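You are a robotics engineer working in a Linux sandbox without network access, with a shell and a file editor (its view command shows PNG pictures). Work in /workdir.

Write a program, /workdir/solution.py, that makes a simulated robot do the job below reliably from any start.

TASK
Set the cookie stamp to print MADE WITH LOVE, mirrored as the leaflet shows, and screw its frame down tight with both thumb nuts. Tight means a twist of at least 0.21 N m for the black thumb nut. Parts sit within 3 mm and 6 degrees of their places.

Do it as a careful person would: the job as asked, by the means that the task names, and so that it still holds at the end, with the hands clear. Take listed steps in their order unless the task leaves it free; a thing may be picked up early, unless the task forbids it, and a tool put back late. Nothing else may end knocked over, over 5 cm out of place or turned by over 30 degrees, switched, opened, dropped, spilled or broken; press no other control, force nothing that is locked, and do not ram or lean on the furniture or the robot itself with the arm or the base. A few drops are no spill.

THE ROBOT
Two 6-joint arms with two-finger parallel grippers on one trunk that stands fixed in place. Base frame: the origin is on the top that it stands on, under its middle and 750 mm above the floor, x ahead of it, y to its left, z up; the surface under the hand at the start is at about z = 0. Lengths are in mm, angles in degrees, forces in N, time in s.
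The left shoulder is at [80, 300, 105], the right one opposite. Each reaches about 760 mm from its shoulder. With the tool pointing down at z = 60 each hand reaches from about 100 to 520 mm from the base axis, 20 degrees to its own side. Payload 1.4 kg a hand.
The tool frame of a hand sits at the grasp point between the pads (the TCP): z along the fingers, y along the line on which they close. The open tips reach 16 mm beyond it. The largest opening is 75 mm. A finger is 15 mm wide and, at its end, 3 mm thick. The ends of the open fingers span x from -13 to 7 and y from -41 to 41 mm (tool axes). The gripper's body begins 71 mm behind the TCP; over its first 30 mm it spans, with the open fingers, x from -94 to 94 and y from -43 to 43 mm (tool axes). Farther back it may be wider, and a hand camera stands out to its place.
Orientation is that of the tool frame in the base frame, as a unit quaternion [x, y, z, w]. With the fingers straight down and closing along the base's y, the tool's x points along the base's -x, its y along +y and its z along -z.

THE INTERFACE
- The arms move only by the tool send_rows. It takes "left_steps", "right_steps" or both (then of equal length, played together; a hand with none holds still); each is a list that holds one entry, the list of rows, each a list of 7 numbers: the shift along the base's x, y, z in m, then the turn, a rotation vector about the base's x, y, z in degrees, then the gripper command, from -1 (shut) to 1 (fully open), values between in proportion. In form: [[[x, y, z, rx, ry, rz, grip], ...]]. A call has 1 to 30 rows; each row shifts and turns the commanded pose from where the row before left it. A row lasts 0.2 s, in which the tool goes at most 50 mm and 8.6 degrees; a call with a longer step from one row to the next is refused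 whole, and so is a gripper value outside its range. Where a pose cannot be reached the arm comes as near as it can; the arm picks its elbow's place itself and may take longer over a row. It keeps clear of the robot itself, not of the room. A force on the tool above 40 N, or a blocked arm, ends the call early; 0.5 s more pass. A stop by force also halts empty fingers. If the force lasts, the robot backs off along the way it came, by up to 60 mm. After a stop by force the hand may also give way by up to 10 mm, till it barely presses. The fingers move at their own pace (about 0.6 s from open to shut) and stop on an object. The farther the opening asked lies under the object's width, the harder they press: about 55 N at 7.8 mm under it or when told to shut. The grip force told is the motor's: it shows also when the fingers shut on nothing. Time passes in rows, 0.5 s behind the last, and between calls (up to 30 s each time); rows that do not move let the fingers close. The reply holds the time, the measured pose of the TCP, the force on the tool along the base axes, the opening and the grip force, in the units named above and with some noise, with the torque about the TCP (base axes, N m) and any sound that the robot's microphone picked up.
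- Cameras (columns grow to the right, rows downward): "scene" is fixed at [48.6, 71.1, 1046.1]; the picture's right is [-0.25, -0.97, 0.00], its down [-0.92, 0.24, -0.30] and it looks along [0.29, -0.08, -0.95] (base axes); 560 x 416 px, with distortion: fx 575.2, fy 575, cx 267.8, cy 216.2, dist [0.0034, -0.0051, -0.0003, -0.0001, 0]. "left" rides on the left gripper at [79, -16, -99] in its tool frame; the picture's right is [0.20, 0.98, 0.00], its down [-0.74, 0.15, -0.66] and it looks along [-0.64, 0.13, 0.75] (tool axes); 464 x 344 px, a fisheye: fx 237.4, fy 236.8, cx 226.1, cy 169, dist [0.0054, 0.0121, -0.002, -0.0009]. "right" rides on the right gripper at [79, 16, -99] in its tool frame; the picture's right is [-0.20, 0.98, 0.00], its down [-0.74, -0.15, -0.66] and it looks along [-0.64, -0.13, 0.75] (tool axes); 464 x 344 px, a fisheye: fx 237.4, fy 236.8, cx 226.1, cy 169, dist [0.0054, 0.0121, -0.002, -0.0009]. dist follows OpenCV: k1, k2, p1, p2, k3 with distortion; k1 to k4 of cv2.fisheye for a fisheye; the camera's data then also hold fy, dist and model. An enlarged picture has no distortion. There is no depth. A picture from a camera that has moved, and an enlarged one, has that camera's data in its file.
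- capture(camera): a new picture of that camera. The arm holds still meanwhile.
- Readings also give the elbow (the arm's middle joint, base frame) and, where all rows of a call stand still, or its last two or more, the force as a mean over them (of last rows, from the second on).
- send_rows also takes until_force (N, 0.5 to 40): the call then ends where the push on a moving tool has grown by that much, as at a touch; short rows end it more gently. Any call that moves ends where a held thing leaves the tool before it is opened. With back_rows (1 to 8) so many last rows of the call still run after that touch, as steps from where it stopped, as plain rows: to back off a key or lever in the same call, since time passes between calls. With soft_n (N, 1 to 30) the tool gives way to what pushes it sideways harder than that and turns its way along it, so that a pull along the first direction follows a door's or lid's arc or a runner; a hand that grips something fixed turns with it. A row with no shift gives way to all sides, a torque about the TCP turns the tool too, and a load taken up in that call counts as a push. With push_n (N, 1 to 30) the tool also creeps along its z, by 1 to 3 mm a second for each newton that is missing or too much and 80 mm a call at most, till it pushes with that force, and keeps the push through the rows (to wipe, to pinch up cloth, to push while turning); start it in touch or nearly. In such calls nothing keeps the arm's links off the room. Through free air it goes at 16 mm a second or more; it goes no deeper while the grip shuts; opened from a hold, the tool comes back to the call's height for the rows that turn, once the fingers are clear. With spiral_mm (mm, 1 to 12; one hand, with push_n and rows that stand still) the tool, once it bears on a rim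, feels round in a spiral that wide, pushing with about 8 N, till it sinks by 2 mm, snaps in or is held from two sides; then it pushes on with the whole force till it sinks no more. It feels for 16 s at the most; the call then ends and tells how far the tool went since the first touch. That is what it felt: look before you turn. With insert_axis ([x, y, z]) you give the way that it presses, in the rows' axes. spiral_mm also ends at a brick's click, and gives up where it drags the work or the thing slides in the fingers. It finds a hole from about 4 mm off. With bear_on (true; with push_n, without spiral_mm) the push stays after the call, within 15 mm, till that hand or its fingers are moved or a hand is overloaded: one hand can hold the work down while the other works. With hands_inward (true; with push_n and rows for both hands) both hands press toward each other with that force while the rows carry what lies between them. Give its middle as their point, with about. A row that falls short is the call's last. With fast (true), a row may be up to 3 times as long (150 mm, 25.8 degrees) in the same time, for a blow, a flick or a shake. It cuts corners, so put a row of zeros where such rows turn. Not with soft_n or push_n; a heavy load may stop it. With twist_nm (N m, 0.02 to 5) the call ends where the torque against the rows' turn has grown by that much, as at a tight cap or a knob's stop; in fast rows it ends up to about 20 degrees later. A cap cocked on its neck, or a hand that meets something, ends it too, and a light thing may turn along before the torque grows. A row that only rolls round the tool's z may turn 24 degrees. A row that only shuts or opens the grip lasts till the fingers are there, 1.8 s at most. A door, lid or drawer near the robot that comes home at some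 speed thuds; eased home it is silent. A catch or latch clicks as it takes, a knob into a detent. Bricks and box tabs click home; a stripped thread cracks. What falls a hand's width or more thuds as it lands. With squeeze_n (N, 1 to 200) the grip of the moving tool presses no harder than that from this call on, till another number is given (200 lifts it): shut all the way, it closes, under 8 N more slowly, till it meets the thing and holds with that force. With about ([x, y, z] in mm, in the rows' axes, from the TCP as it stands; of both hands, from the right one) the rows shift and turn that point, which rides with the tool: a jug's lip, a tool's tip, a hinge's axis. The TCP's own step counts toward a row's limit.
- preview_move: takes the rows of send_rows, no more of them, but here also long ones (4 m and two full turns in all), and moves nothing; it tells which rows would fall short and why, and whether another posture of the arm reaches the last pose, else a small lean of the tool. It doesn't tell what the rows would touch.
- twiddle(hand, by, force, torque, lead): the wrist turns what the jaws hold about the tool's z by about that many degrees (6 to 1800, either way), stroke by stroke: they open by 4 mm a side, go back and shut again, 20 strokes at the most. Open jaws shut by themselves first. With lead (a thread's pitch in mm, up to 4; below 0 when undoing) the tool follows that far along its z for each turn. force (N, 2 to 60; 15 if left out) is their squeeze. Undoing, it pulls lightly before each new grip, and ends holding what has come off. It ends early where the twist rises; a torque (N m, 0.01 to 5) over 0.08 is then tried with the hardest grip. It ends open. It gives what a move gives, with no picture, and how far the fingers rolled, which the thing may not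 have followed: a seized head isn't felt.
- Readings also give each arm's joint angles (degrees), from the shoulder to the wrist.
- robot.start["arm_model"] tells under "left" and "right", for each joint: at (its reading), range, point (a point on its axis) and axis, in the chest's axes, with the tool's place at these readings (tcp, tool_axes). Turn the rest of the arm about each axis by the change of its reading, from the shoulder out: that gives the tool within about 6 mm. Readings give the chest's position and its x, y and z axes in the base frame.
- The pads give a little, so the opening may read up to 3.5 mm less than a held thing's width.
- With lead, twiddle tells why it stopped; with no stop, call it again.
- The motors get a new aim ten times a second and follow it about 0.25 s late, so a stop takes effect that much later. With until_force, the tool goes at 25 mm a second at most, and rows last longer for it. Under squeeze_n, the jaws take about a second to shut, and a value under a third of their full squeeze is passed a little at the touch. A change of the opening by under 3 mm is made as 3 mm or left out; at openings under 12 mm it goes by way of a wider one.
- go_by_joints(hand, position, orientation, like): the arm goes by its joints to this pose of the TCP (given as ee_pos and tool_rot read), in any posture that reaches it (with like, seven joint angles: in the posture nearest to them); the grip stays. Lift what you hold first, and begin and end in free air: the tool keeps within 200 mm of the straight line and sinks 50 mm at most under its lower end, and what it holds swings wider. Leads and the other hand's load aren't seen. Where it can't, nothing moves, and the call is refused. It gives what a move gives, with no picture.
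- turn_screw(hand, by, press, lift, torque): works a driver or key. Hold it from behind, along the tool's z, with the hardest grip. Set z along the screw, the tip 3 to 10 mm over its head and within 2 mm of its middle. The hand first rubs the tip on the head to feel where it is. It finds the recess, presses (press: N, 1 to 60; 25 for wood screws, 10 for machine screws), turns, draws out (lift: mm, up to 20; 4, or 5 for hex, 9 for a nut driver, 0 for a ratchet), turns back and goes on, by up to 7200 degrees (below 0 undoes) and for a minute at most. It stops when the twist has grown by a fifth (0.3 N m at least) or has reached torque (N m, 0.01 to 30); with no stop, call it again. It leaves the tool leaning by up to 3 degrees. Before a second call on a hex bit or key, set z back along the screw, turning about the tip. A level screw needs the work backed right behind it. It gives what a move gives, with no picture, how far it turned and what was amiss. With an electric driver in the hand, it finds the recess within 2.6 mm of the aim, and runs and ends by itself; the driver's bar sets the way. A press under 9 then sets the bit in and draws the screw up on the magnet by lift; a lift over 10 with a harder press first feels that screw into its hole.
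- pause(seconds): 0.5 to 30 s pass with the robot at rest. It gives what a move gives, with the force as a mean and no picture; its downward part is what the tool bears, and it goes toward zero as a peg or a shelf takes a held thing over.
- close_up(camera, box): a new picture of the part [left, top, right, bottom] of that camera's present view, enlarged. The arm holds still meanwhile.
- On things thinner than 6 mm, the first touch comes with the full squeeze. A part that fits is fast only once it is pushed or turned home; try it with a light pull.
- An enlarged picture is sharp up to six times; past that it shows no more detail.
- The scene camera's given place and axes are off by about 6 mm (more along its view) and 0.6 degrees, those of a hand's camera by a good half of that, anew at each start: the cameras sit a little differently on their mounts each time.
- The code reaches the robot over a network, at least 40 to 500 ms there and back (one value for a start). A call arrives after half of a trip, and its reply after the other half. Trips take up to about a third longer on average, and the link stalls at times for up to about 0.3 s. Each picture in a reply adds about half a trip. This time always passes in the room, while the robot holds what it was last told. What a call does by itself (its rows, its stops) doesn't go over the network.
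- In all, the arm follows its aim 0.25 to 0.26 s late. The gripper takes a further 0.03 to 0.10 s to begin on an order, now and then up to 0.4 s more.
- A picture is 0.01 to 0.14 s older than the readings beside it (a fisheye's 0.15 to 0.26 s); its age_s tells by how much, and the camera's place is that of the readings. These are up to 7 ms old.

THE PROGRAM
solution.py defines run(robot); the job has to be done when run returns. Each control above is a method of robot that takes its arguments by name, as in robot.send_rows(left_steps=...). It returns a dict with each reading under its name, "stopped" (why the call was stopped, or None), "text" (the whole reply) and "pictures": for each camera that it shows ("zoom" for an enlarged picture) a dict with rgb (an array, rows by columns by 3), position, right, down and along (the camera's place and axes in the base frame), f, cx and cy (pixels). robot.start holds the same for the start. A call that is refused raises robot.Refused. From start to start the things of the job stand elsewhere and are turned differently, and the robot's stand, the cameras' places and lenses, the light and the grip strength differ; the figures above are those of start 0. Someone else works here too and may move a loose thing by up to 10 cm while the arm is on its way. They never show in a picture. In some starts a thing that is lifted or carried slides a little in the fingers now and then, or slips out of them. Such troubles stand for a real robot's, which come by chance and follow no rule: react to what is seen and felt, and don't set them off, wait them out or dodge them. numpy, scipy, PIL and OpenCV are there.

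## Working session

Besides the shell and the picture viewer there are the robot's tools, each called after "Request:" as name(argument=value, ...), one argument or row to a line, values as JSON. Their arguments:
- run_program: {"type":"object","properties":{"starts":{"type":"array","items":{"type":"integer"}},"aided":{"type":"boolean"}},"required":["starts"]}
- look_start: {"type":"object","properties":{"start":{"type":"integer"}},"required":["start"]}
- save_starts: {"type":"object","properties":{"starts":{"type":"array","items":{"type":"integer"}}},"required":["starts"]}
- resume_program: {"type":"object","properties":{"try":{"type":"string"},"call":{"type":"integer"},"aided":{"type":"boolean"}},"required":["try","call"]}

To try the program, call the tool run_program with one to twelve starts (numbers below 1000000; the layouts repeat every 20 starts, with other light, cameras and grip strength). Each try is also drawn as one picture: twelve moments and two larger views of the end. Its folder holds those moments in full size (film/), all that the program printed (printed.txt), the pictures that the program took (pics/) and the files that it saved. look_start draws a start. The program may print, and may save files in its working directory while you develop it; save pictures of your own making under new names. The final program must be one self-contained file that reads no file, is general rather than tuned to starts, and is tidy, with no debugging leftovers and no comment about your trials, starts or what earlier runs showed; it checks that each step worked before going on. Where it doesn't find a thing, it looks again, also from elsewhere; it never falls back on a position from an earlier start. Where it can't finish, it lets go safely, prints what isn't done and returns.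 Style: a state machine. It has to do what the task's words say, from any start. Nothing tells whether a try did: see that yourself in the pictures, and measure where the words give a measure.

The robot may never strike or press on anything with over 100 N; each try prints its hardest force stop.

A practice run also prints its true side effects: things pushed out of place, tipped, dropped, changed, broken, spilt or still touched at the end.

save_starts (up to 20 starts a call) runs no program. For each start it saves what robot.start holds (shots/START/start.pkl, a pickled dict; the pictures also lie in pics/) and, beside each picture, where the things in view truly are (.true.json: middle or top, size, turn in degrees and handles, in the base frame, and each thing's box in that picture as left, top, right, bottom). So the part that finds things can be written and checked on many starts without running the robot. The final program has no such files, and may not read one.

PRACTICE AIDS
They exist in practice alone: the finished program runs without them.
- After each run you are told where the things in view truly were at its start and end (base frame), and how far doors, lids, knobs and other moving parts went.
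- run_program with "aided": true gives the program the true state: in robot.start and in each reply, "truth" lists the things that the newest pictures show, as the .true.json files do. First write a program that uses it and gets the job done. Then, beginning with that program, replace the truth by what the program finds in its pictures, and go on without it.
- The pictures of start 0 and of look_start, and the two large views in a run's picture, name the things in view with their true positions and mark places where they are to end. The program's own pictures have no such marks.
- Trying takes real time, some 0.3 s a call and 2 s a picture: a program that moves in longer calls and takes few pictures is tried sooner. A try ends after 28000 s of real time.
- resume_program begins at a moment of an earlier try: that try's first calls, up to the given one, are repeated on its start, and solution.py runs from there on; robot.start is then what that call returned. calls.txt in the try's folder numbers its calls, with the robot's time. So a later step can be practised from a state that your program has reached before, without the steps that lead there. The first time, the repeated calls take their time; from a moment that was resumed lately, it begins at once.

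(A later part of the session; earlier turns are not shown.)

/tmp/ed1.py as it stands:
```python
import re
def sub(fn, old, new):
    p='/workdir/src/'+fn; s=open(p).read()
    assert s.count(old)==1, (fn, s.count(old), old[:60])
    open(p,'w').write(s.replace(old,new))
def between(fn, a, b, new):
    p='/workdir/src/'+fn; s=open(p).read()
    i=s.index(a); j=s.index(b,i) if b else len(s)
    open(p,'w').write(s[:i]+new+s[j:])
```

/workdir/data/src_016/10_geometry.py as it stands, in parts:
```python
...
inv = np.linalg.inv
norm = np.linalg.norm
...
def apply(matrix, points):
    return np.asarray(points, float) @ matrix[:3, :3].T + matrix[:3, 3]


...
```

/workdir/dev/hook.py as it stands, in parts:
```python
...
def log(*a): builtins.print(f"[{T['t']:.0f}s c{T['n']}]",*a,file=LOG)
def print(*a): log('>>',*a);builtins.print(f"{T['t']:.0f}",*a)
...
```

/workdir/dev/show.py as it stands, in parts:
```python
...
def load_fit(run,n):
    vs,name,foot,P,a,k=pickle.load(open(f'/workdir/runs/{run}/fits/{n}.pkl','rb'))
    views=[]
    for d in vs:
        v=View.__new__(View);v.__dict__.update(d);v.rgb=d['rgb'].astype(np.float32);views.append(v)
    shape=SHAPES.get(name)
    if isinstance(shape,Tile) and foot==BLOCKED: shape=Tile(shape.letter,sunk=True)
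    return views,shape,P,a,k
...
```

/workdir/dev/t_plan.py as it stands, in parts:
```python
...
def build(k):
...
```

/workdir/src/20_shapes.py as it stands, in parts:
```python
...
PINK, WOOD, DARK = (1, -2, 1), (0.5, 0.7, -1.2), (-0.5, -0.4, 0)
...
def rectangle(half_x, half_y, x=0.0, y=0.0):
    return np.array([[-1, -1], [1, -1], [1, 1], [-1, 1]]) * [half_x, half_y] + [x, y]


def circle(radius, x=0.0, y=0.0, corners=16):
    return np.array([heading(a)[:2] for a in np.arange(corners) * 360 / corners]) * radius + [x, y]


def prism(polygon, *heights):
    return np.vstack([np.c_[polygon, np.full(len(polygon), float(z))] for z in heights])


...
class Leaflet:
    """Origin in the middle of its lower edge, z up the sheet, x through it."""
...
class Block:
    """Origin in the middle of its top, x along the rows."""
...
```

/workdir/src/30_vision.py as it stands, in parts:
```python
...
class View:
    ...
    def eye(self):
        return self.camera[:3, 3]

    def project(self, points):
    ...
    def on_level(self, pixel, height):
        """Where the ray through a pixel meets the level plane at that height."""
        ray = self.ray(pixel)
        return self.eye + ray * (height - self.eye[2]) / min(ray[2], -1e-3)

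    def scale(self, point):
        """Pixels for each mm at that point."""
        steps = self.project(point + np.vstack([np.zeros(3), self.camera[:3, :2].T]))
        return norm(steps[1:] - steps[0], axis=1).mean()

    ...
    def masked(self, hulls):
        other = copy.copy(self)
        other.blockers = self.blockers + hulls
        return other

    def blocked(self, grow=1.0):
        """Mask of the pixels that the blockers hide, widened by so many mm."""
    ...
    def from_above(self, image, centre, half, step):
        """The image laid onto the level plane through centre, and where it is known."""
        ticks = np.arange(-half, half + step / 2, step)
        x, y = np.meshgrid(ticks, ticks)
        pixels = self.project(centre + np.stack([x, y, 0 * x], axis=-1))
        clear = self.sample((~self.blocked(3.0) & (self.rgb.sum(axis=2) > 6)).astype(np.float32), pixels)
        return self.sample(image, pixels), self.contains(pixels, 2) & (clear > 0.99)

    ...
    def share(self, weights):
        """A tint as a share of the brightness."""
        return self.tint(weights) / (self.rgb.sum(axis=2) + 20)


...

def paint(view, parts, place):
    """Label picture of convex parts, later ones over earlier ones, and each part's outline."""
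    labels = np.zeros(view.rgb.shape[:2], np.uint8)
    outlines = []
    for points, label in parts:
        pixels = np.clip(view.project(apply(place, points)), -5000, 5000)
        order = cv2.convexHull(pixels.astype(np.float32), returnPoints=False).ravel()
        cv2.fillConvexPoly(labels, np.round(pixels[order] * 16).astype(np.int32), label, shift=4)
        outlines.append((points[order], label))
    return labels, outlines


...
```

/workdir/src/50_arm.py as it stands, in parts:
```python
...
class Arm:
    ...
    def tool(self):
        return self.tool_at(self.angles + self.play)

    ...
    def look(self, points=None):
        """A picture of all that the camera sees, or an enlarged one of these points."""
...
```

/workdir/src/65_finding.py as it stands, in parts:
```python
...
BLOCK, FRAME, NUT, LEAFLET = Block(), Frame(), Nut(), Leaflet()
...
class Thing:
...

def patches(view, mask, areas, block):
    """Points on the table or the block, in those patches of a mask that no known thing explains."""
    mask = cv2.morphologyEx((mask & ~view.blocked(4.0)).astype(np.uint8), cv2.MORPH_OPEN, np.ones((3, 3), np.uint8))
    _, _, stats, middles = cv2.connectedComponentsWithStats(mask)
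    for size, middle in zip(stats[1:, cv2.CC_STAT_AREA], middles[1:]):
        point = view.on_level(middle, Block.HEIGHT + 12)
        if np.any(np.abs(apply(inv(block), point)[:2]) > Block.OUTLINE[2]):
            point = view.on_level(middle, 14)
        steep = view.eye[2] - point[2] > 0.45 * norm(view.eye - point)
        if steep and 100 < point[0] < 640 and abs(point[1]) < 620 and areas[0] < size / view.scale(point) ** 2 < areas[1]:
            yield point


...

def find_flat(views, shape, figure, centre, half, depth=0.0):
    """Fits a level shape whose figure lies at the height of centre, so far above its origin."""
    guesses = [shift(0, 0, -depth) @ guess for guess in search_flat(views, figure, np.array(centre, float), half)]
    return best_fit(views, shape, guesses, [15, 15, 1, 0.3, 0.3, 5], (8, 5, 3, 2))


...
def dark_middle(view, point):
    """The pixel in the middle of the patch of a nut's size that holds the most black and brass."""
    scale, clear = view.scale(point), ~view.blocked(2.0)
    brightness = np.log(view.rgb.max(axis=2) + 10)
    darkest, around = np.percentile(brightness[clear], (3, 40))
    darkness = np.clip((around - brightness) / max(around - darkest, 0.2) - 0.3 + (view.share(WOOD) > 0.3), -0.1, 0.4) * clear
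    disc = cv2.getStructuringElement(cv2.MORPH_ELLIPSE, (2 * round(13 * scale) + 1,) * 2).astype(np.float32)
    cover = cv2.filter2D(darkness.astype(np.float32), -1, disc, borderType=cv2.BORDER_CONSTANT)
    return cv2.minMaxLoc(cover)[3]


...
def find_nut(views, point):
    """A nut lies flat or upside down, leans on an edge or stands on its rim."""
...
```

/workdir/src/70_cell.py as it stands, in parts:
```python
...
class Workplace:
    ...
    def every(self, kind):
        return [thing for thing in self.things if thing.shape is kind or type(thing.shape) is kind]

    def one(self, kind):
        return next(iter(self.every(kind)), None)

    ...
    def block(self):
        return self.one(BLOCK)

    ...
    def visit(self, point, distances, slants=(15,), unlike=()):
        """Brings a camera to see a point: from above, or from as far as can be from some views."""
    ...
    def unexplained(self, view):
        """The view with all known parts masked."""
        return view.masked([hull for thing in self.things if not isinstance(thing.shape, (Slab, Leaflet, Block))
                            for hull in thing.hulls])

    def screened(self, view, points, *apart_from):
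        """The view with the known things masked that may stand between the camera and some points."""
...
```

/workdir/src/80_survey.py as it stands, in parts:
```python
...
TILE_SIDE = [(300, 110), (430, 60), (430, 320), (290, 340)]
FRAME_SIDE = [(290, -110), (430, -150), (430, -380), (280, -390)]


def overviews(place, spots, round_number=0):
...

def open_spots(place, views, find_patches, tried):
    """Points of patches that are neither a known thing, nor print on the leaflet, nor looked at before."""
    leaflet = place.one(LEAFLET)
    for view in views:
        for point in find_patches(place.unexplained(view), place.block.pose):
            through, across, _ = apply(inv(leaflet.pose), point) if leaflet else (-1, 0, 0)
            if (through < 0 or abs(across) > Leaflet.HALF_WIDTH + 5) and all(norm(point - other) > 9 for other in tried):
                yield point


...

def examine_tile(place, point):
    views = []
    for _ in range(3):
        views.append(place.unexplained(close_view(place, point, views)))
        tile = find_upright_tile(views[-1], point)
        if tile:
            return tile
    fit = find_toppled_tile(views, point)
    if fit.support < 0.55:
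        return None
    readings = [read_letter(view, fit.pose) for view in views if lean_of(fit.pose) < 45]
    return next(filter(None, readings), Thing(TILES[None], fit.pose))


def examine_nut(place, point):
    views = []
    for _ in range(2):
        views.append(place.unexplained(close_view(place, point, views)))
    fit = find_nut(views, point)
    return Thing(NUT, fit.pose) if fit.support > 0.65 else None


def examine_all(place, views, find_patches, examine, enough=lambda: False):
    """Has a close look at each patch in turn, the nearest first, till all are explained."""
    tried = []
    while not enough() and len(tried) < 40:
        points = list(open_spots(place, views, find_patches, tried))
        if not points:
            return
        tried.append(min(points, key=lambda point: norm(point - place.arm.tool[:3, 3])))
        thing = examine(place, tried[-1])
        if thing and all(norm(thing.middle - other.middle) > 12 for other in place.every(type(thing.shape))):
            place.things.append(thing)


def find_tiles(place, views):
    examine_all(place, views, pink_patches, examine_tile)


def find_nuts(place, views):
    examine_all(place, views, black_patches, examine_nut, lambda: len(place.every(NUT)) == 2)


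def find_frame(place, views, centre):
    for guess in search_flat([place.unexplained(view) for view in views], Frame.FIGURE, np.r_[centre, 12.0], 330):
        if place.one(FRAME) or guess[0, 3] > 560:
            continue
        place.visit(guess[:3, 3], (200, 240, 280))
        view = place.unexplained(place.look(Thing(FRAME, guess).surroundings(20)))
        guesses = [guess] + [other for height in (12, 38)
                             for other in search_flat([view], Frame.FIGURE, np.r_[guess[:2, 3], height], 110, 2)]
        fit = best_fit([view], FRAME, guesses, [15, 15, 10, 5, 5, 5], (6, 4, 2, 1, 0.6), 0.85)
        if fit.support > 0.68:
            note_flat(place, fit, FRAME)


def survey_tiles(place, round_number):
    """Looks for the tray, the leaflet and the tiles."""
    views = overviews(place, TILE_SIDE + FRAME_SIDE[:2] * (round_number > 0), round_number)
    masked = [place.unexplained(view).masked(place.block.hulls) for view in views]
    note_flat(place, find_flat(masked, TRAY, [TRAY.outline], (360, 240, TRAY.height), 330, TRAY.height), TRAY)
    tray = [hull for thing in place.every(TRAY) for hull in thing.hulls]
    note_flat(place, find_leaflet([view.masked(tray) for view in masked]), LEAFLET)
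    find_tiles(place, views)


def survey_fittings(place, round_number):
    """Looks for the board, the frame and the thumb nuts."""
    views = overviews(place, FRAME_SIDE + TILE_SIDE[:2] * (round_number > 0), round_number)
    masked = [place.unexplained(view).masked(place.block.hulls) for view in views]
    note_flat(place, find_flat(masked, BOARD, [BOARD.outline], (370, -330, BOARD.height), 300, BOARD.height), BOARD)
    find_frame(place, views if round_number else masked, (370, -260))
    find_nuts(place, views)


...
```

```bash
cd /workdir; cat > /tmp/e.py <<'EOF'
exec(open('/tmp/ed1.py').read())
between('65_finding.py','def patches(','def find_flat(','''def lying_at(view, pixel, block):
    """Where a small thing lies that shows at this pixel, on the block or the table. None if that is too far off."""
    point = view.on_level(pixel, Block.HEIGHT + 12)
    if np.any(np.abs(apply(inv(block), point)[:2]) > Block.OUTLINE[2]):
        point = view.on_level(pixel, 14)
    steep = view.eye[2] - point[2] > 0.45 * norm(view.eye - point)
    return point if steep and 100 < point[0] < 640 and abs(point[1]) < 620 else None


def pink_patches(view, block, least=70):
    """Points in the pink patches of at least so many square mm that no known thing explains."""
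    square = np.ones((3, 3), np.uint8)
    mask = cv2.morphologyEx((view.share(PINK) > 0.2).astype(np.uint8), cv2.MORPH_CLOSE, square)
    mask = cv2.morphologyEx(mask * ~view.blocked(4.0), cv2.MORPH_OPEN, square)
    _, _, stats, middles = cv2.connectedComponentsWithStats(mask)
    for size, middle in zip(stats[1:, cv2.CC_STAT_AREA], middles[1:]):
        point = lying_at(view, middle, block)
        if point is not None and least < size / view.scale(point) ** 2 < 4000:
            yield point


def black_patches(view, block):
    """Contrast and place of each patch of a nut's size that is darker than nearly all around it."""
    step, half, centre = 2.0, 280, view.on_level(view.middle, 15)
    view = view.masked([apply(block, prism(pocket, 0)) for pocket in Block.FIGURE[:-1]])
    plan, known = view.from_above(np.log(view.rgb + 10), centre, half, step)
    brightness = np.where(known, plan.max(axis=2), 50).astype(np.float32)
    core = cv2.dilate(cv2.blur(brightness + np.ptp(plan, axis=2) / 2, (3, 3)), disc(3))
    ring = np.round(circle(26 / step, corners=10)).astype(int)
    around = np.sort([np.roll(cv2.blur(brightness, (3, 3)), offset, (0, 1)) for offset in ring], axis=0)
    contrast = np.where(around[4] < 9, around[1] - core, 0).astype(np.float32)
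    for v, u in np.argwhere((contrast == cv2.dilate(contrast, disc(6))) & (contrast > 0.1)):
        point = lying_at(view, view.project(centre + [u * step - half, v * step - half, 0]), block)
        if point is not None:
            yield contrast[v, u] * (view.eye - point)[2] / norm(view.eye - point), point


''')
sub('65_finding.py','''    disc = cv2.getStructuringElement(cv2.MORPH_ELLIPSE, (2 * round(13 * scale) + 1,) * 2).astype(np.float32)
    cover = cv2.filter2D(darkness.astype(np.float32), -1, disc, borderType=cv2.BORDER_CONSTANT)
''','''    cover = cv2.filter2D(darkness.astype(np.float32), -1, disc(round(13 * scale)), borderType=cv2.BORDER_CONSTANT)
''')
sub('30_vision.py','''def paint(view''','''def disc(radius):
    return cv2.getStructuringElement(cv2.MORPH_ELLIPSE, (2 * radius + 1, 2 * radius + 1))


def paint(view''')
between('80_survey.py','def open_spots(','def examine_tile(','''def off_leaflet(place, point):
    """Whether a patch is a thing on the table rather than print on the leaflet."""
    leaflet = place.one(LEAFLET)
    through, across, _ = apply(inv(leaflet.pose), point) if leaflet else (-1, 0, 0)
    return through < 0 or abs(across) > Leaflet.HALF_WIDTH + 5


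def close_view(place, point, unlike, half=26):
    place.visit(point, (170, 200, 240), slants=(15, 30) if unlike else (15,), unlike=unlike)
    return place.look(point + prism(rectangle(half, half), -14, 14))


''')
between('80_survey.py','def examine_nut(','def find_frame(','''def examine_nut(place, point):
    views, known = [], [hull for nut in place.every(NUT) for hull in nut.hulls]
    for half in (36, 26):
        view = close_view(place, point, views, half).masked(known)
        views.append(place.screened(view, point + prism(rectangle(12, 12), -6, 6)))
        point = views[0].on_level(dark_middle(views[0], point), point[2])
    fit = find_nut(views, point)
    return Thing(NUT, fit.pose) if fit.support > 0.65 else None


def note_small(place, thing):
    """Takes a found tile or nut into what is known, unless it is there already."""
    if thing and all(norm(thing.middle - other.middle) > 12 for other in place.every(type(thing.shape))):
        place.things.append(thing)


def find_tiles(place, views):
    """Has a close look at each pink patch in turn, the nearest first, till all are explained."""
    tried = []
    while len(tried) < 40:
        points = [point for view in views for point in pink_patches(place.unexplained(view), place.block.pose)
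                  if off_leaflet(place, point) and all(norm(point - other) > 9 for other in tried)]
        if not points:
            return
        tried.append(min(points, key=lambda point: norm(point - place.arm.tool[:3, 3])))
        note_small(place, examine_tile(place, tried[-1]))


def find_nuts(place, views):
    """Has a close look at the black patches, the clearest first, till both nuts are known."""
    patches = [patch for view in views for patch in black_patches(place.unexplained(view), place.block.pose)]
    points = [point for _, point in sorted(patches, key=lambda patch: -patch[0]) if off_leaflet(place, point)]
    if any(map(place.on_block, place.every(FRAME))):
        points[:0] = apply(place.block.pose, [(x, 0, 12) for x in (-Block.STUD_X, Block.STUD_X)])
    tried = []
    for point in points:
        nuts = [nut.middle for nut in place.every(NUT)]
        if len(nuts) < 2 and len(tried) < 8 and all(norm(point - other) > 25 for other in tried + nuts):
            tried.append(point)
            note_small(place, examine_nut(place, point))


''')
sub('80_survey.py','''FRAME_SIDE = [(290, -110), (430, -150), (430, -380), (280, -390)]
''','''FRAME_SIDE = [(290, -110), (430, -150), (430, -380), (280, -390)]
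MIDDLE = (200, 0)  # both arms reach the table around here
''')
sub('80_survey.py','TILE_SIDE + FRAME_SIDE[:2] * (round_number > 0)','TILE_SIDE + [MIDDLE, *FRAME_SIDE[:2]] * (round_number > 0)')
sub('80_survey.py','FRAME_SIDE + TILE_SIDE[:2] * (round_number > 0)','FRAME_SIDE + [MIDDLE, *TILE_SIDE[:2]] * (round_number > 0)')
EOF
python /tmp/e.py
cat > dev/t_black.py <<'EOF'
import sys; sys.path.insert(0,'/workdir/dev')
from show import *
from t_plan import truth_of,build
import re,os
for run in sorted(glob.glob('/workdir/runs/01[2-6]_*')):
    if not os.path.exists(run+'/log.txt'): continue
    ns=re.findall(r'overviews # (\d+)',open(run+'/log.txt').read());k=int(run.split('start')[1])
    if len(ns)<3: continue
    w=build(k);nuts=[n.middle for n in w.every(NUT)];w.things=[t for t in w.things if t.shape is not NUT]
    views=load_fit(os.path.basename(run),ns[2])[0];t=time.time()
    found=sorted([p for v in views for p in black_patches(w.unexplained(v),w.block.pose)],key=lambda x:-x[0]);out=[];seen=[]
    for s,p in found:
        if any(norm(p-o)<25 for o in seen): continue
        seen.append(p);d=min(norm((p-n)[:2]) for n in nuts)
        out.append(f'[{s:.2f} {d:.0f}mm]' if d<30 else f'{s:.2f}({p[0]:.0f},{p[1]:.0f})')
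    print(run[-11:],len(out),*out[:6],'%.1fs'%(time.time()-t))
EOF
python dev/t_black.py; python dev/show.py a.png 016_start18:42; grep -n "fit#.* frame" runs/016_*/log.txt | cut -c6-120 | awk 'NR<=60' | cut -d: -f1,3- | awk '{print $1,$3,$5,$NF}' | tr '\n' ';' | sed 's/\/log.txt:\[[0-9]*s//g'
```

```text
/012_start1 12 [0.69 11mm] 0.42(259,117) 0.35(259,61) 0.27(103,-309) 0.25(278,-221) 0.20(220,-545) 0.1s
/012_start2 14 [0.75 6mm] [0.50 8mm] 0.46(104,-300) 0.36(263,143) 0.35(382,151) 0.34(322,141) 0.1s
/013_start1 14 [0.68 9mm] 0.42(259,112) 0.40(259,62) 0.28(282,-211) 0.25(575,-95) 0.14(251,148) 0.1s
/013_start2 15 [0.74 9mm] [0.51 8mm] 0.48(106,-304) 0.36(263,144) 0.35(384,150) 0.34(318,144) 0.1s
/013_start3 8 [0.87 13mm] [0.56 12mm] 0.13(335,-606) 0.13(131,-275) 0.12(111,-323) 0.08(566,-138) 0.1s
/014_start0 9 [0.82 11mm] [0.54 10mm] 0.50(114,-279) 0.26(114,-214) 0.19(566,-218) 0.18(594,-98) 0.1s
/014_start2 13 [0.74 4mm] [0.50 9mm] 0.43(103,-304) 0.20(572,-127) 0.16(218,-456) 0.14(456,-161) 0.1s
/014_start3 9 [0.86 13mm] [0.47 4mm] 0.18(332,-599) 0.16(137,-275) 0.11(567,-137) 0.08(108,-319) 0.1s
/015_start0 11 [0.83 11mm] [0.54 9mm] 0.38(369,-239) 0.22(590,-101) 0.14(285,-242) 0.13(128,-270) 0.1s
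/015_start2 13 [0.74 5mm] [0.50 3mm] 0.43(103,-303) 0.21(572,-126) 0.15(457,-161) 0.13(217,-458) 0.1s
/015_start3 9 [0.87 14mm] [0.48 16mm] 0.15(140,-272) 0.13(330,-603) 0.11(567,-138) 0.11(109,-286) 0.1s
/016_start1 10 [0.67 7mm] 0.42(258,60) 0.39(256,124) 0.27(280,-216) 0.21(573,-94) [0.21 4mm] 0.1s
016_start18 11 [0.71 15mm] [0.47 15mm] 0.21(334,-546) 0.16(248,-508) 0.16(406,-582) 0.16(102,-251) 0.1s
/016_start3 10 [0.89 13mm] [0.57 15mm] 0.16(137,-275) 0.15(567,-138) 0.10(467,-54) 0.09(330,-599) 0.1s
/016_start5 15 [0.75 7mm] [0.71 7mm] 0.39(442,134) 0.22(362,134) 0.22(257,-466) 0.20(312,148) 0.1s
/016_start6 13 [0.78 5mm] [0.68 6mm] 0.46(103,-297) 0.24(305,152) 0.22(396,-180) 0.22(507,-53) 0.1s
/016_start9 10 [0.68 11mm] [0.47 15mm] 0.27(233,-511) 0.15(572,-56) 0.15(128,-283) 0.15(329,-547) 0.1s
016_start1 fit#47 1.00/570 0.3;016_start1 fit#413 0.99/407 1.7;016_start1 fit#414 0.96/401 1.0;016_start1 fit#415 0.70/399 1.4;016_start1 fit#417 0.63/401 1.4;016_start1 fit#419 0.69/399 3.0;016_start1 fit#424 0.64/149 4.0;016_start1 fit#431 0.75/425 3.8;016_start1 fit#432 0.82/456 4.3;016_start1 fit#433 0.76/462 0.8;016_start1 fit#439 0.76/154 1.6;016_start18 fit#42 0.60/593 6.2;016_start3 fit#42 1.00/564 0.7;016_start5 fit#46 0.73/593 1.1;016_start5 fit#418 0.92/418 1.7;016_start5 fit#419 0.84/405 1.6;016_start5 fit#420 0.87/416 1.3;016_start5 fit#427 0.88/417 1.5;016_start5 fit#434 0.58/180 1.2;016_start5 fit#692 0.69/416 3.6;016_start5 fit#696 0.73/343 1.0;016_start5 fit#697 0.30/416 0.8;016_start5 fit#708 0.29/496 10.6;016_start5 fit#725 0.16/542 0.6;016_start5 fit#726 0.22/451 5.6;016_start5 fit#727 0.08/403 1.2;016_start5 fit#732 0.08/422 2.8;016_start5 fit#739 0.07/430 2.7;016_start6 fit#47 0.53/593 2.5;016_start6 fit#525 0.20/558 6.4;016_start6 fit#526 0.27/497 6.3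;016_start6 fit#599 0.21/553 1.5;016_start9 fit#56 1.00/575 1.0;016_start9 fit#222 1.00/490 0.4;016_start9 fit#223 0.98/435 1.7;016_start9 fit#224 0.57/434 1.5;016_start9 fit#226 0.68/432 0.9;016_start9 fit#230 0.53/436 0.7;016_start9 fit#232 0.70/432 0.9;016_start9 fit#234 0.57/433 1.1;016_start9 fit#236 0.71/443 3.2;016_start9 fit#238 0.65/434 1.3;016_start9 fit#240 0.73/434 2.0;016_start9 fit#242 0.69/434 1.2;016_start9 fit#244 0.66/435 1.3;016_start9 fit#248 0.68/175 1.3;
```

View /workdir/view/a.png

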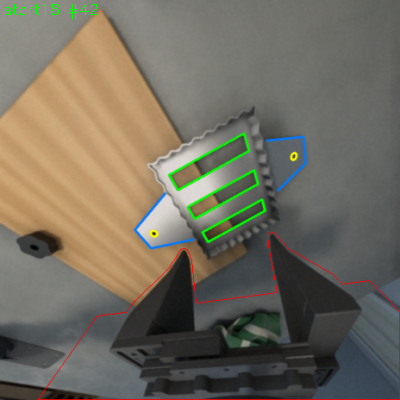

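```bash
cd /workdir && wc -l src/*.py dev/hook.py && cat src/00_head.py src/10_geometry.py src/20_shapes.py
```

```text
    16 src/00_head.py
    89 src/10_geometry.py
   224 src/20_shapes.py
   264 src/30_vision.py
    59 src/40_kinematics.py
    45 src/45_room.py
   282 src/50_arm.py
    49 src/60_calibration.py
   197 src/65_finding.py
   174 src/70_cell.py
   117 src/75_planning.py
   183 src/80_survey.py
   268 src/85_handling.py
   236 src/90_job.py
    82 dev/hook.py
  2285 total
"""Sets the cookie stamp to print MADE WITH LOVE and screws its frame down."""

import contextlib
import copy
import itertools
import math
from collections import Counter
from dataclasses import dataclass, field
from functools import cache, cached_property, partial

import cv2
import numpy as np
from scipy.optimize import least_squares
from scipy.spatial import ConvexHull
from scipy.spatial.transform import Rotation

# ----------------------------------------------------------------------------------------------
# Poses: 4 x 4 matrices, lengths in mm, angles in degrees
# ----------------------------------------------------------------------------------------------

inv = np.linalg.inv
norm = np.linalg.norm


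def pose(rotation, position=(0, 0, 0)):
    out = np.eye(4)
    out[:3, :3] = rotation
    out[:3, 3] = position
    return out


def shift(x, y, z):
    return pose(np.eye(3), (x, y, z))


def turn(rx, ry, rz):
    """The pose that turns by a rotation vector."""
    return pose(cv2.Rodrigues(np.radians(np.array([rx, ry, rz], float)))[0])


def spin(angle):
    return turn(0, 0, angle)


def displacement(six):
    return shift(*six[:3]) @ turn(*six[3:])


def rotation_vector(matrix):
    return Rotation.from_matrix(matrix[:3, :3]).as_rotvec(degrees=True)


def difference(a, b):
    """Shift and turn that lead from pose a to pose b, in the axes of a."""
    relative = inv(a) @ b
    return np.r_[relative[:3, 3], rotation_vector(relative)]


def apply(matrix, points):
    return np.asarray(points, float) @ matrix[:3, :3].T + matrix[:3, 3]


def wrap(angle, period=360.0):
    return (angle + period / 2) % period - period / 2


def bearing(vector):
    return math.degrees(math.atan2(vector[1], vector[0]))


def heading(angle):
    return np.array([math.cos(math.radians(angle)), math.sin(math.radians(angle)), 0.0])


def yaw_of(matrix):
    return bearing(matrix[:3, 0])


def lean_of(matrix):
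    """Angle between the pose's z and the vertical."""
    return math.degrees(math.acos(np.clip(matrix[2, 2], -1, 1)))


def levelled(matrix):
    return shift(*matrix[:3, 3]) @ spin(yaw_of(matrix))


def apart(a, b):
    """Level distance between two poses."""
    return norm(a[:2, 3] - b[:2, 3])


def nearest_turn(place, like, symmetry):
    """The same place of a symmetric thing, turned about its z to lie nearest to another pose."""
    return min((place @ spin(angle) for angle in range(0, 360, symmetry)), key=lambda other: -other[:3, 0] @ like[:3, 0])


def raised(tool, rise):
    """The tool pose moved up, though never along the line on which the fingers close."""
    up = np.array([0, 0, 1]) - tool[2, 1] * tool[:3, 1]
    return shift(*up * rise / up[2]) @ tool


DOWN = turn(0, 180, 0)  # the tool pointing down, its camera toward -x

# ----------------------------------------------------------------------------------------------
# The shapes of things. "parts" gives convex pieces with a label, in the order to paint them in.
# "edges" names the borders between labels that show in a picture, with the tint that falls from
# the inside to the outside (None: any change). "solids" are what a hand has to keep clear of.
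# WAY_IN holds heights above a part's seat: where it enters, how far above that it hovers first,
# below which it is surely in, and where it comes to rest. PLAY tells how it can stray on the block.
# ----------------------------------------------------------------------------------------------

BLOCKED = 255  # the label of what hides other things, and has no edges to go by
PINK, WOOD, DARK = (1, -2, 1), (0.5, 0.7, -1.2), (-0.5, -0.4, 0)
NOT_PINK, NOT_WOOD = (-1, 2, -1), (-0.5, -0.7, 1.2)


def rectangle(half_x, half_y, x=0.0, y=0.0):
    return np.array([[-1, -1], [1, -1], [1, 1], [-1, 1]]) * [half_x, half_y] + [x, y]


def circle(radius, x=0.0, y=0.0, corners=16):
    return np.array([heading(a)[:2] for a in np.arange(corners) * 360 / corners]) * radius + [x, y]


def prism(polygon, *heights):
    return np.vstack([np.c_[polygon, np.full(len(polygon), float(z))] for z in heights])


def rims(half_x, half_y, half_width, *heights):
    """Four walls along the sides of a rectangle."""
    return [prism(wall, *heights) for side in (-1, 1)
            for wall in (rectangle(half_width, half_y + half_width, side * half_x, 0),
                         rectangle(half_x + half_width, half_width, 0, side * half_y))]


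@dataclass(eq=False)
class Grasp:
    tool: np.ndarray  # in the axes of the thing
    width: float
    exact: bool  # fit for setting the thing into its place


def pinch(point, yaw, tilt, depth, forward=0.0):
    """A tool pose that closes along y turned by yaw, with the fingertips so deep past the point."""
    return shift(*point) @ spin(yaw) @ turn(0, tilt, 0) @ DOWN @ shift(forward, 0, depth - Fingers.TIP)


class Slab:
    """Something flat that lies on the table, with the origin in the middle of its underside."""

    spacing = 3.0

    def __init__(self, name, outline, height, tint, solids):
        self.name, self.outline, self.height, self.solids = name, outline, height, solids
        self.edges = {(1, 0): tint}

    def parts(self, eye):
        return [(prism(self.outline, 0, self.height), 1)]


TRAY = Slab("tray", rectangle(135, 87.5), 6.0, DARK, [prism(rectangle(135, 87.5), 0, 4), *rims(132, 84.5, 3, 0, 9)])
BOARD = Slab("board", rectangle(115, 100), 10.0, WOOD, [prism(rectangle(115, 100), 0, 10)])


class Leaflet:
    """Origin in the middle of its lower edge, z up the sheet, x through it."""

    name = "leaflet"
    LEAN, HALF_WIDTH, LENGTH = 30.5, 211.0, 304.0
    solids = [prism(rectangle(40, HALF_WIDTH, 40, 0), 0, LENGTH)]
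    edges = {(1, 0): None}
    spacing = 4.0

    def parts(self, eye):
        return [(prism(rectangle(0, self.HALF_WIDTH), 0, self.LENGTH), 1)]


class Block:
    """Origin in the middle of its top, x along the rows."""

    name = "block"
    HEIGHT, POCKET_DEPTH, STUD_HEIGHT, STUD_X = 28.0, 9.0, 16.0, 92.0
    OUTLINE = rectangle(110, 62.5)
    POCKETS = [(21.5 * (column - 1.5), 34.0 * (1 - row)) for row in range(3) for column in range(4)]
    FIGURE = [rectangle(9.5, 9.5, x, y) for x, y in POCKETS] + [OUTLINE]
    edges = {(3, 2): NOT_WOOD, (2, 0): WOOD, (2, 1): None, (4, 2): NOT_WOOD, (1, 0): WOOD}
    spacing = 2.0

    def __init__(self, load=()):
        studs = [np.vstack([prism(circle(3, x), 0, self.STUD_HEIGHT - 1), prism(circle(2, x), self.STUD_HEIGHT)])
                 for x in (-self.STUD_X, self.STUD_X)]
        self.solids, self.load = [prism(self.OUTLINE, -self.HEIGHT, 0), *studs], load

    def parts(self, eye):
        return ([(self.solids[0], 1), (prism(self.OUTLINE, 0), 2)]
                + [(prism(pocket, 0), 3) for pocket in self.FIGURE[:-1]] + [(stud, 4) for stud in self.solids[1:]]
                + [(hull, BLOCKED) for hull in self.load])


class Fingers:
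    """Both fingers in the tool's axes."""

    TIP = 16.0
    # z, back edge, front edge, inner face and outer face (both from half the gap)
    SECTIONS = [(16, -4.5, 7, -0.06, 2.83), (-8, -25.75, 6.7, 0.3, 7.3), (-38, -60, 7, 0, 23), (-60, -94, 7, 0, 27)]
    edges = {(1, 0): DARK}
    spacing = 0.7

    def __init__(self, gap):
        self.pieces = [np.array([[x, side * (gap / 2 + y), z] for z, *sizes in pair
                                 for x in sizes[:2] for y in sizes[2:]], float)
                       for pair in zip(self.SECTIONS, self.SECTIONS[1:]) for side in (-1, 1)]

    def parts(self, eye):
        return [(piece, BLOCKED) for piece in self.pieces[2:]] + [(piece, 1) for piece in self.pieces[:2]]


class Frame:
    """Origin in the middle of its plate's top, x toward an ear."""

    name = "frame"
    THICKNESS, WALL_HEIGHT, WALL_X, WALL_Y = 2.0, 19.0, 51.3, 54.5
    SQUEEZE, PUSH, SYMMETRY, RESTS = 55, 4, 180, [np.eye(4)]
    WAY_IN, PLAY = (15, 20, 5, 0), (1, 1, 0.02, 0.02, 0.02, 1)
    FIGURE = [rectangle(42.6, 7.57, 0, y) for y in (-34, 0, 34)]
    EARS = [np.array([[50, -31.3], [50, 31.3], [106.1, 13.1], [106.1, -13.1]]) * [side, 1] for side in (-1, 1)]
    edges = {(3, 1): WOOD, (2, 0): NOT_WOOD, (4, 2): WOOD}
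    spacing = 1.5

    def __init__(self):
        self.walls = rims(self.WALL_X, self.WALL_Y, 2, -self.THICKNESS, self.WALL_HEIGHT)
        self.solids = self.walls + [prism(plate, -self.THICKNESS, 0)
                                    for plate in (rectangle(self.WALL_X, self.WALL_Y), *self.EARS)]
        self.grasps = [Grasp(pinch((x * side, y * side, self.WALL_HEIGHT), yaw + flip, tilt, 12 - abs(tilt) / 10), 3, True)
                       for x, y, yaw in ((0, self.WALL_Y, 0), (self.WALL_X, 0, 90))
                       for side in (-1, 1) for flip in (0, 180) for tilt in (0, -10, -20, 10)]

    def parts(self, eye):
        return ([(prism(ear, 0), 2) for ear in self.EARS] + [(prism(rectangle(self.WALL_X, self.WALL_Y), 0), 1)]
                + [(prism(slot, 0), 3) for slot in self.FIGURE]
                + [(prism(circle(3.4, x), 0), 4) for x in (-Block.STUD_X, Block.STUD_X)]
                + [(wall, BLOCKED) for wall in self.walls])


class Nut:
    """Origin in the middle of its top, x toward a lobe."""

    name = "thumb nut"
    HEIGHT, KNOB, WIDTH, BORE = 14.8, 11.8, 24.4, circle(3.56)
    SQUEEZE, PUSH, SYMMETRY = 30, 4, 60
    WAY_IN, PLAY = (13.5, 18, 10, 6), (0.03, 0.03, 2, 0.1, 0.1, 15)
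    RESTS = [np.eye(4), *(turn(0, 90, 0) @ spin(lobe) for lobe in range(0, 360, 30)), turn(180, 0, 0)]
    LOBES = [np.array([[0, 0]] + [heading(lobe + angle)[:2] * radius for angle, radius in
                                  ((-30, 12.04), (-10, 13.52), (-4, 13.9), (4, 13.9), (10, 13.52), (30, 12.04))])
             for lobe in range(0, 360, 60)]
    edges = {(1, 0): DARK, (2, 0): DARK, (2, 1): None, (3, 2): DARK, (3, 4): DARK, (4, 2): WOOD, (1, 4): NOT_WOOD, (4, 0): None}
    spacing = 0.8

    def __init__(self):
        self.solids = [prism(circle(14), -self.KNOB, 0), prism(circle(9), -self.HEIGHT, -self.KNOB)]
        self.grasps = [Grasp(pinch((0, 0, -4 - 2 * (abs(tilt) > 60)), yaw, tilt, 4.5), 28 if yaw % 60 else self.WIDTH,
                             yaw % 60 == 0 and abs(tilt) <= 10)
                       for yaw in range(0, 360, 30) for tilt in range(-180, 180, 10) if yaw % 60 == 0 or abs(tilt) > 40]

    def parts(self, eye):
        hub = [(self.solids[1], 4)]
        knob = [(prism(lobe, -self.KNOB, 0), 1) for lobe in self.LOBES]
        if eye[2] > 0:
            return hub + knob + [(prism(lobe, 0), 2) for lobe in self.LOBES] + [(prism(self.BORE, 0), 3)]
        if eye[2] < -self.HEIGHT:
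            return knob + [(prism(lobe, -self.KNOB), 2) for lobe in self.LOBES] + hub + [(prism(self.BORE, -self.HEIGHT), 3)]
        return hub + knob


class Tile:
    """Origin in the middle of its sole, x along the row, y toward the top of its letter."""

    FOOT_TOP, HEAD_TOP, HEIGHT = 9.15, 21.25, 24.35
    SQUEEZE, PUSH = 25, 8
    WAY_IN, PLAY = (7.5, 24, 4, 0), (1, 1, 0.03, 0.1, 0.1, 2)
    RESTS = [np.eye(4), turn(0, 90.5, 0), turn(0, -90.5, 0), turn(100, 0, 0), turn(-100, 0, 0), turn(180, 0, 0)]
    FOOT = np.vstack([prism(rectangle(7.55, 7.55), 0), prism(rectangle(9.06, 9.06), 2, FOOT_TOP)])
    HEAD = prism(rectangle(8.91, 6.9), FOOT_TOP, HEAD_TOP)
    FACE = prism(rectangle(6.8, 5.8), HEAD_TOP, HEIGHT)  # the room that any letter takes
    # The mirrored letters as seen from above: lines through x, y, x, y and so on.
    STROKES = {
        "A": [(-5.15, -4.8, 0, 4.8, 5.15, -4.8), (-3.5, -1.6, 3.5, -1.6)],
        "D": [(4.6, 4.8, 0, 4.8, -3.1, 3.3, -4.4, 0, -3.1, -3.3, 0, -4.8, 4.6, -4.8, 4.6, 4.8)],
        "E": [(-4.6, 4.8, 4.6, 4.8, 4.6, -4.8, -4.6, -4.8), (4.6, 0, -2.55, 0)],
        "F": [(-4.6, 4.8, 4.6, 4.8, 4.6, -4.8), (4.6, 0, -2.55, 0)],
        "H": [(-4.6, 4.8, -4.6, -4.8), (4.6, 4.8, 4.6, -4.8), (-4.6, 0, 4.6, 0)],
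        "I": [(0, 4.8, 0, -4.8)],
        "K": [(4.65, 4.8, 4.65, -4.8), (4.65, -0.7, -4.6, 4.8), (1.5, 1, -4.6, -4.8)],
        "L": [(4, 4.8, 4, -4.8, -4.4, -4.8)],
        "M": [(-5.8, -4.8, -5.8, 4.8, 0, -1.35, 5.8, 4.8, 5.8, -4.8)],
        "O": [(5.2, 0, 3.7, 3.4, 0, 4.8, -3.7, 3.4, -5.2, 0, -3.7, -3.4, 0, -4.8, 3.7, -3.4, 5.2, 0)],
        "T": [(-5, 4.8, 5, 4.8), (0, 4.8, 0, -4.8)],
        "V": [(-5.15, 4.8, 0, -4.8, 5.15, 4.8)],
        "Y": [(-5.15, 4.8, 0, 0, 5.15, 4.8), (0, 0, 0, -4.8)],
    }
    edges = {(1, 0): PINK, (2, 0): PINK, (3, 0): PINK, (4, 0): PINK, (2, 1): None, (4, 3): None,
             (5, 4): NOT_PINK, (6, 4): NOT_PINK}
    spacing = 0.7

    def __init__(self, letter=None, sunk=False):
        self.solids = [self.HEAD, self.FACE] if sunk else [self.FOOT, self.HEAD, self.FACE]
        self.foot_label = BLOCKED if sunk else 1
        self.letter, self.name = letter, f"tile {letter or 'with its letter hidden'}"
        self.SYMMETRY = 180 if letter in ("H", "I", "O", None) else 360
        lines = [np.reshape(line, (-1, 2)) for line in self.STROKES.get(letter, [])]
        strokes = [np.vstack([circle(1.03, *a, 8), circle(1.03, *b, 8)]) for line in lines for a, b in zip(line, line[1:])]
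        self.sides = [(prism(stroke, self.HEAD_TOP, self.HEIGHT), 5) for stroke in strokes] or [(self.FACE, BLOCKED)]
        self.tops = [(prism(stroke, self.HEIGHT), 6) for stroke in strokes]
        around = range(-180, 180, 10)
        self.grasps = (
            [Grasp(pinch((0, 0, 17 + max(tilt / 20, -tilt / 10)), yaw, tilt, 4, 1.5), 13.7, True)
             for yaw in (0, 180) for tilt in range(-30, 21, 10)]
            + [Grasp(pinch((0, 0, 12), yaw, tilt, 2.5, -2), 17.8, False) for yaw in (-90, 90) for tilt in around]
            + [Grasp(pinch((0, 0, 6.5), yaw, tilt, 2.5, -2), 18.0, False) for yaw in (0, 180) for tilt in around
               if abs(tilt) > 30])

    def parts(self, eye):
        foot = [(self.FOOT, self.foot_label)] + [(self.FOOT[-4:], 2)] * int(eye[2] > self.FOOT_TOP)
        head = [(self.HEAD, 3)] + [(self.HEAD[-4:], 4)] * int(eye[2] > self.HEAD_TOP)
        if eye[2] > self.HEIGHT:
            return foot + head + self.sides + self.tops
        return self.sides + (foot + head if eye[2] > self.FOOT_TOP else head + foot)
```

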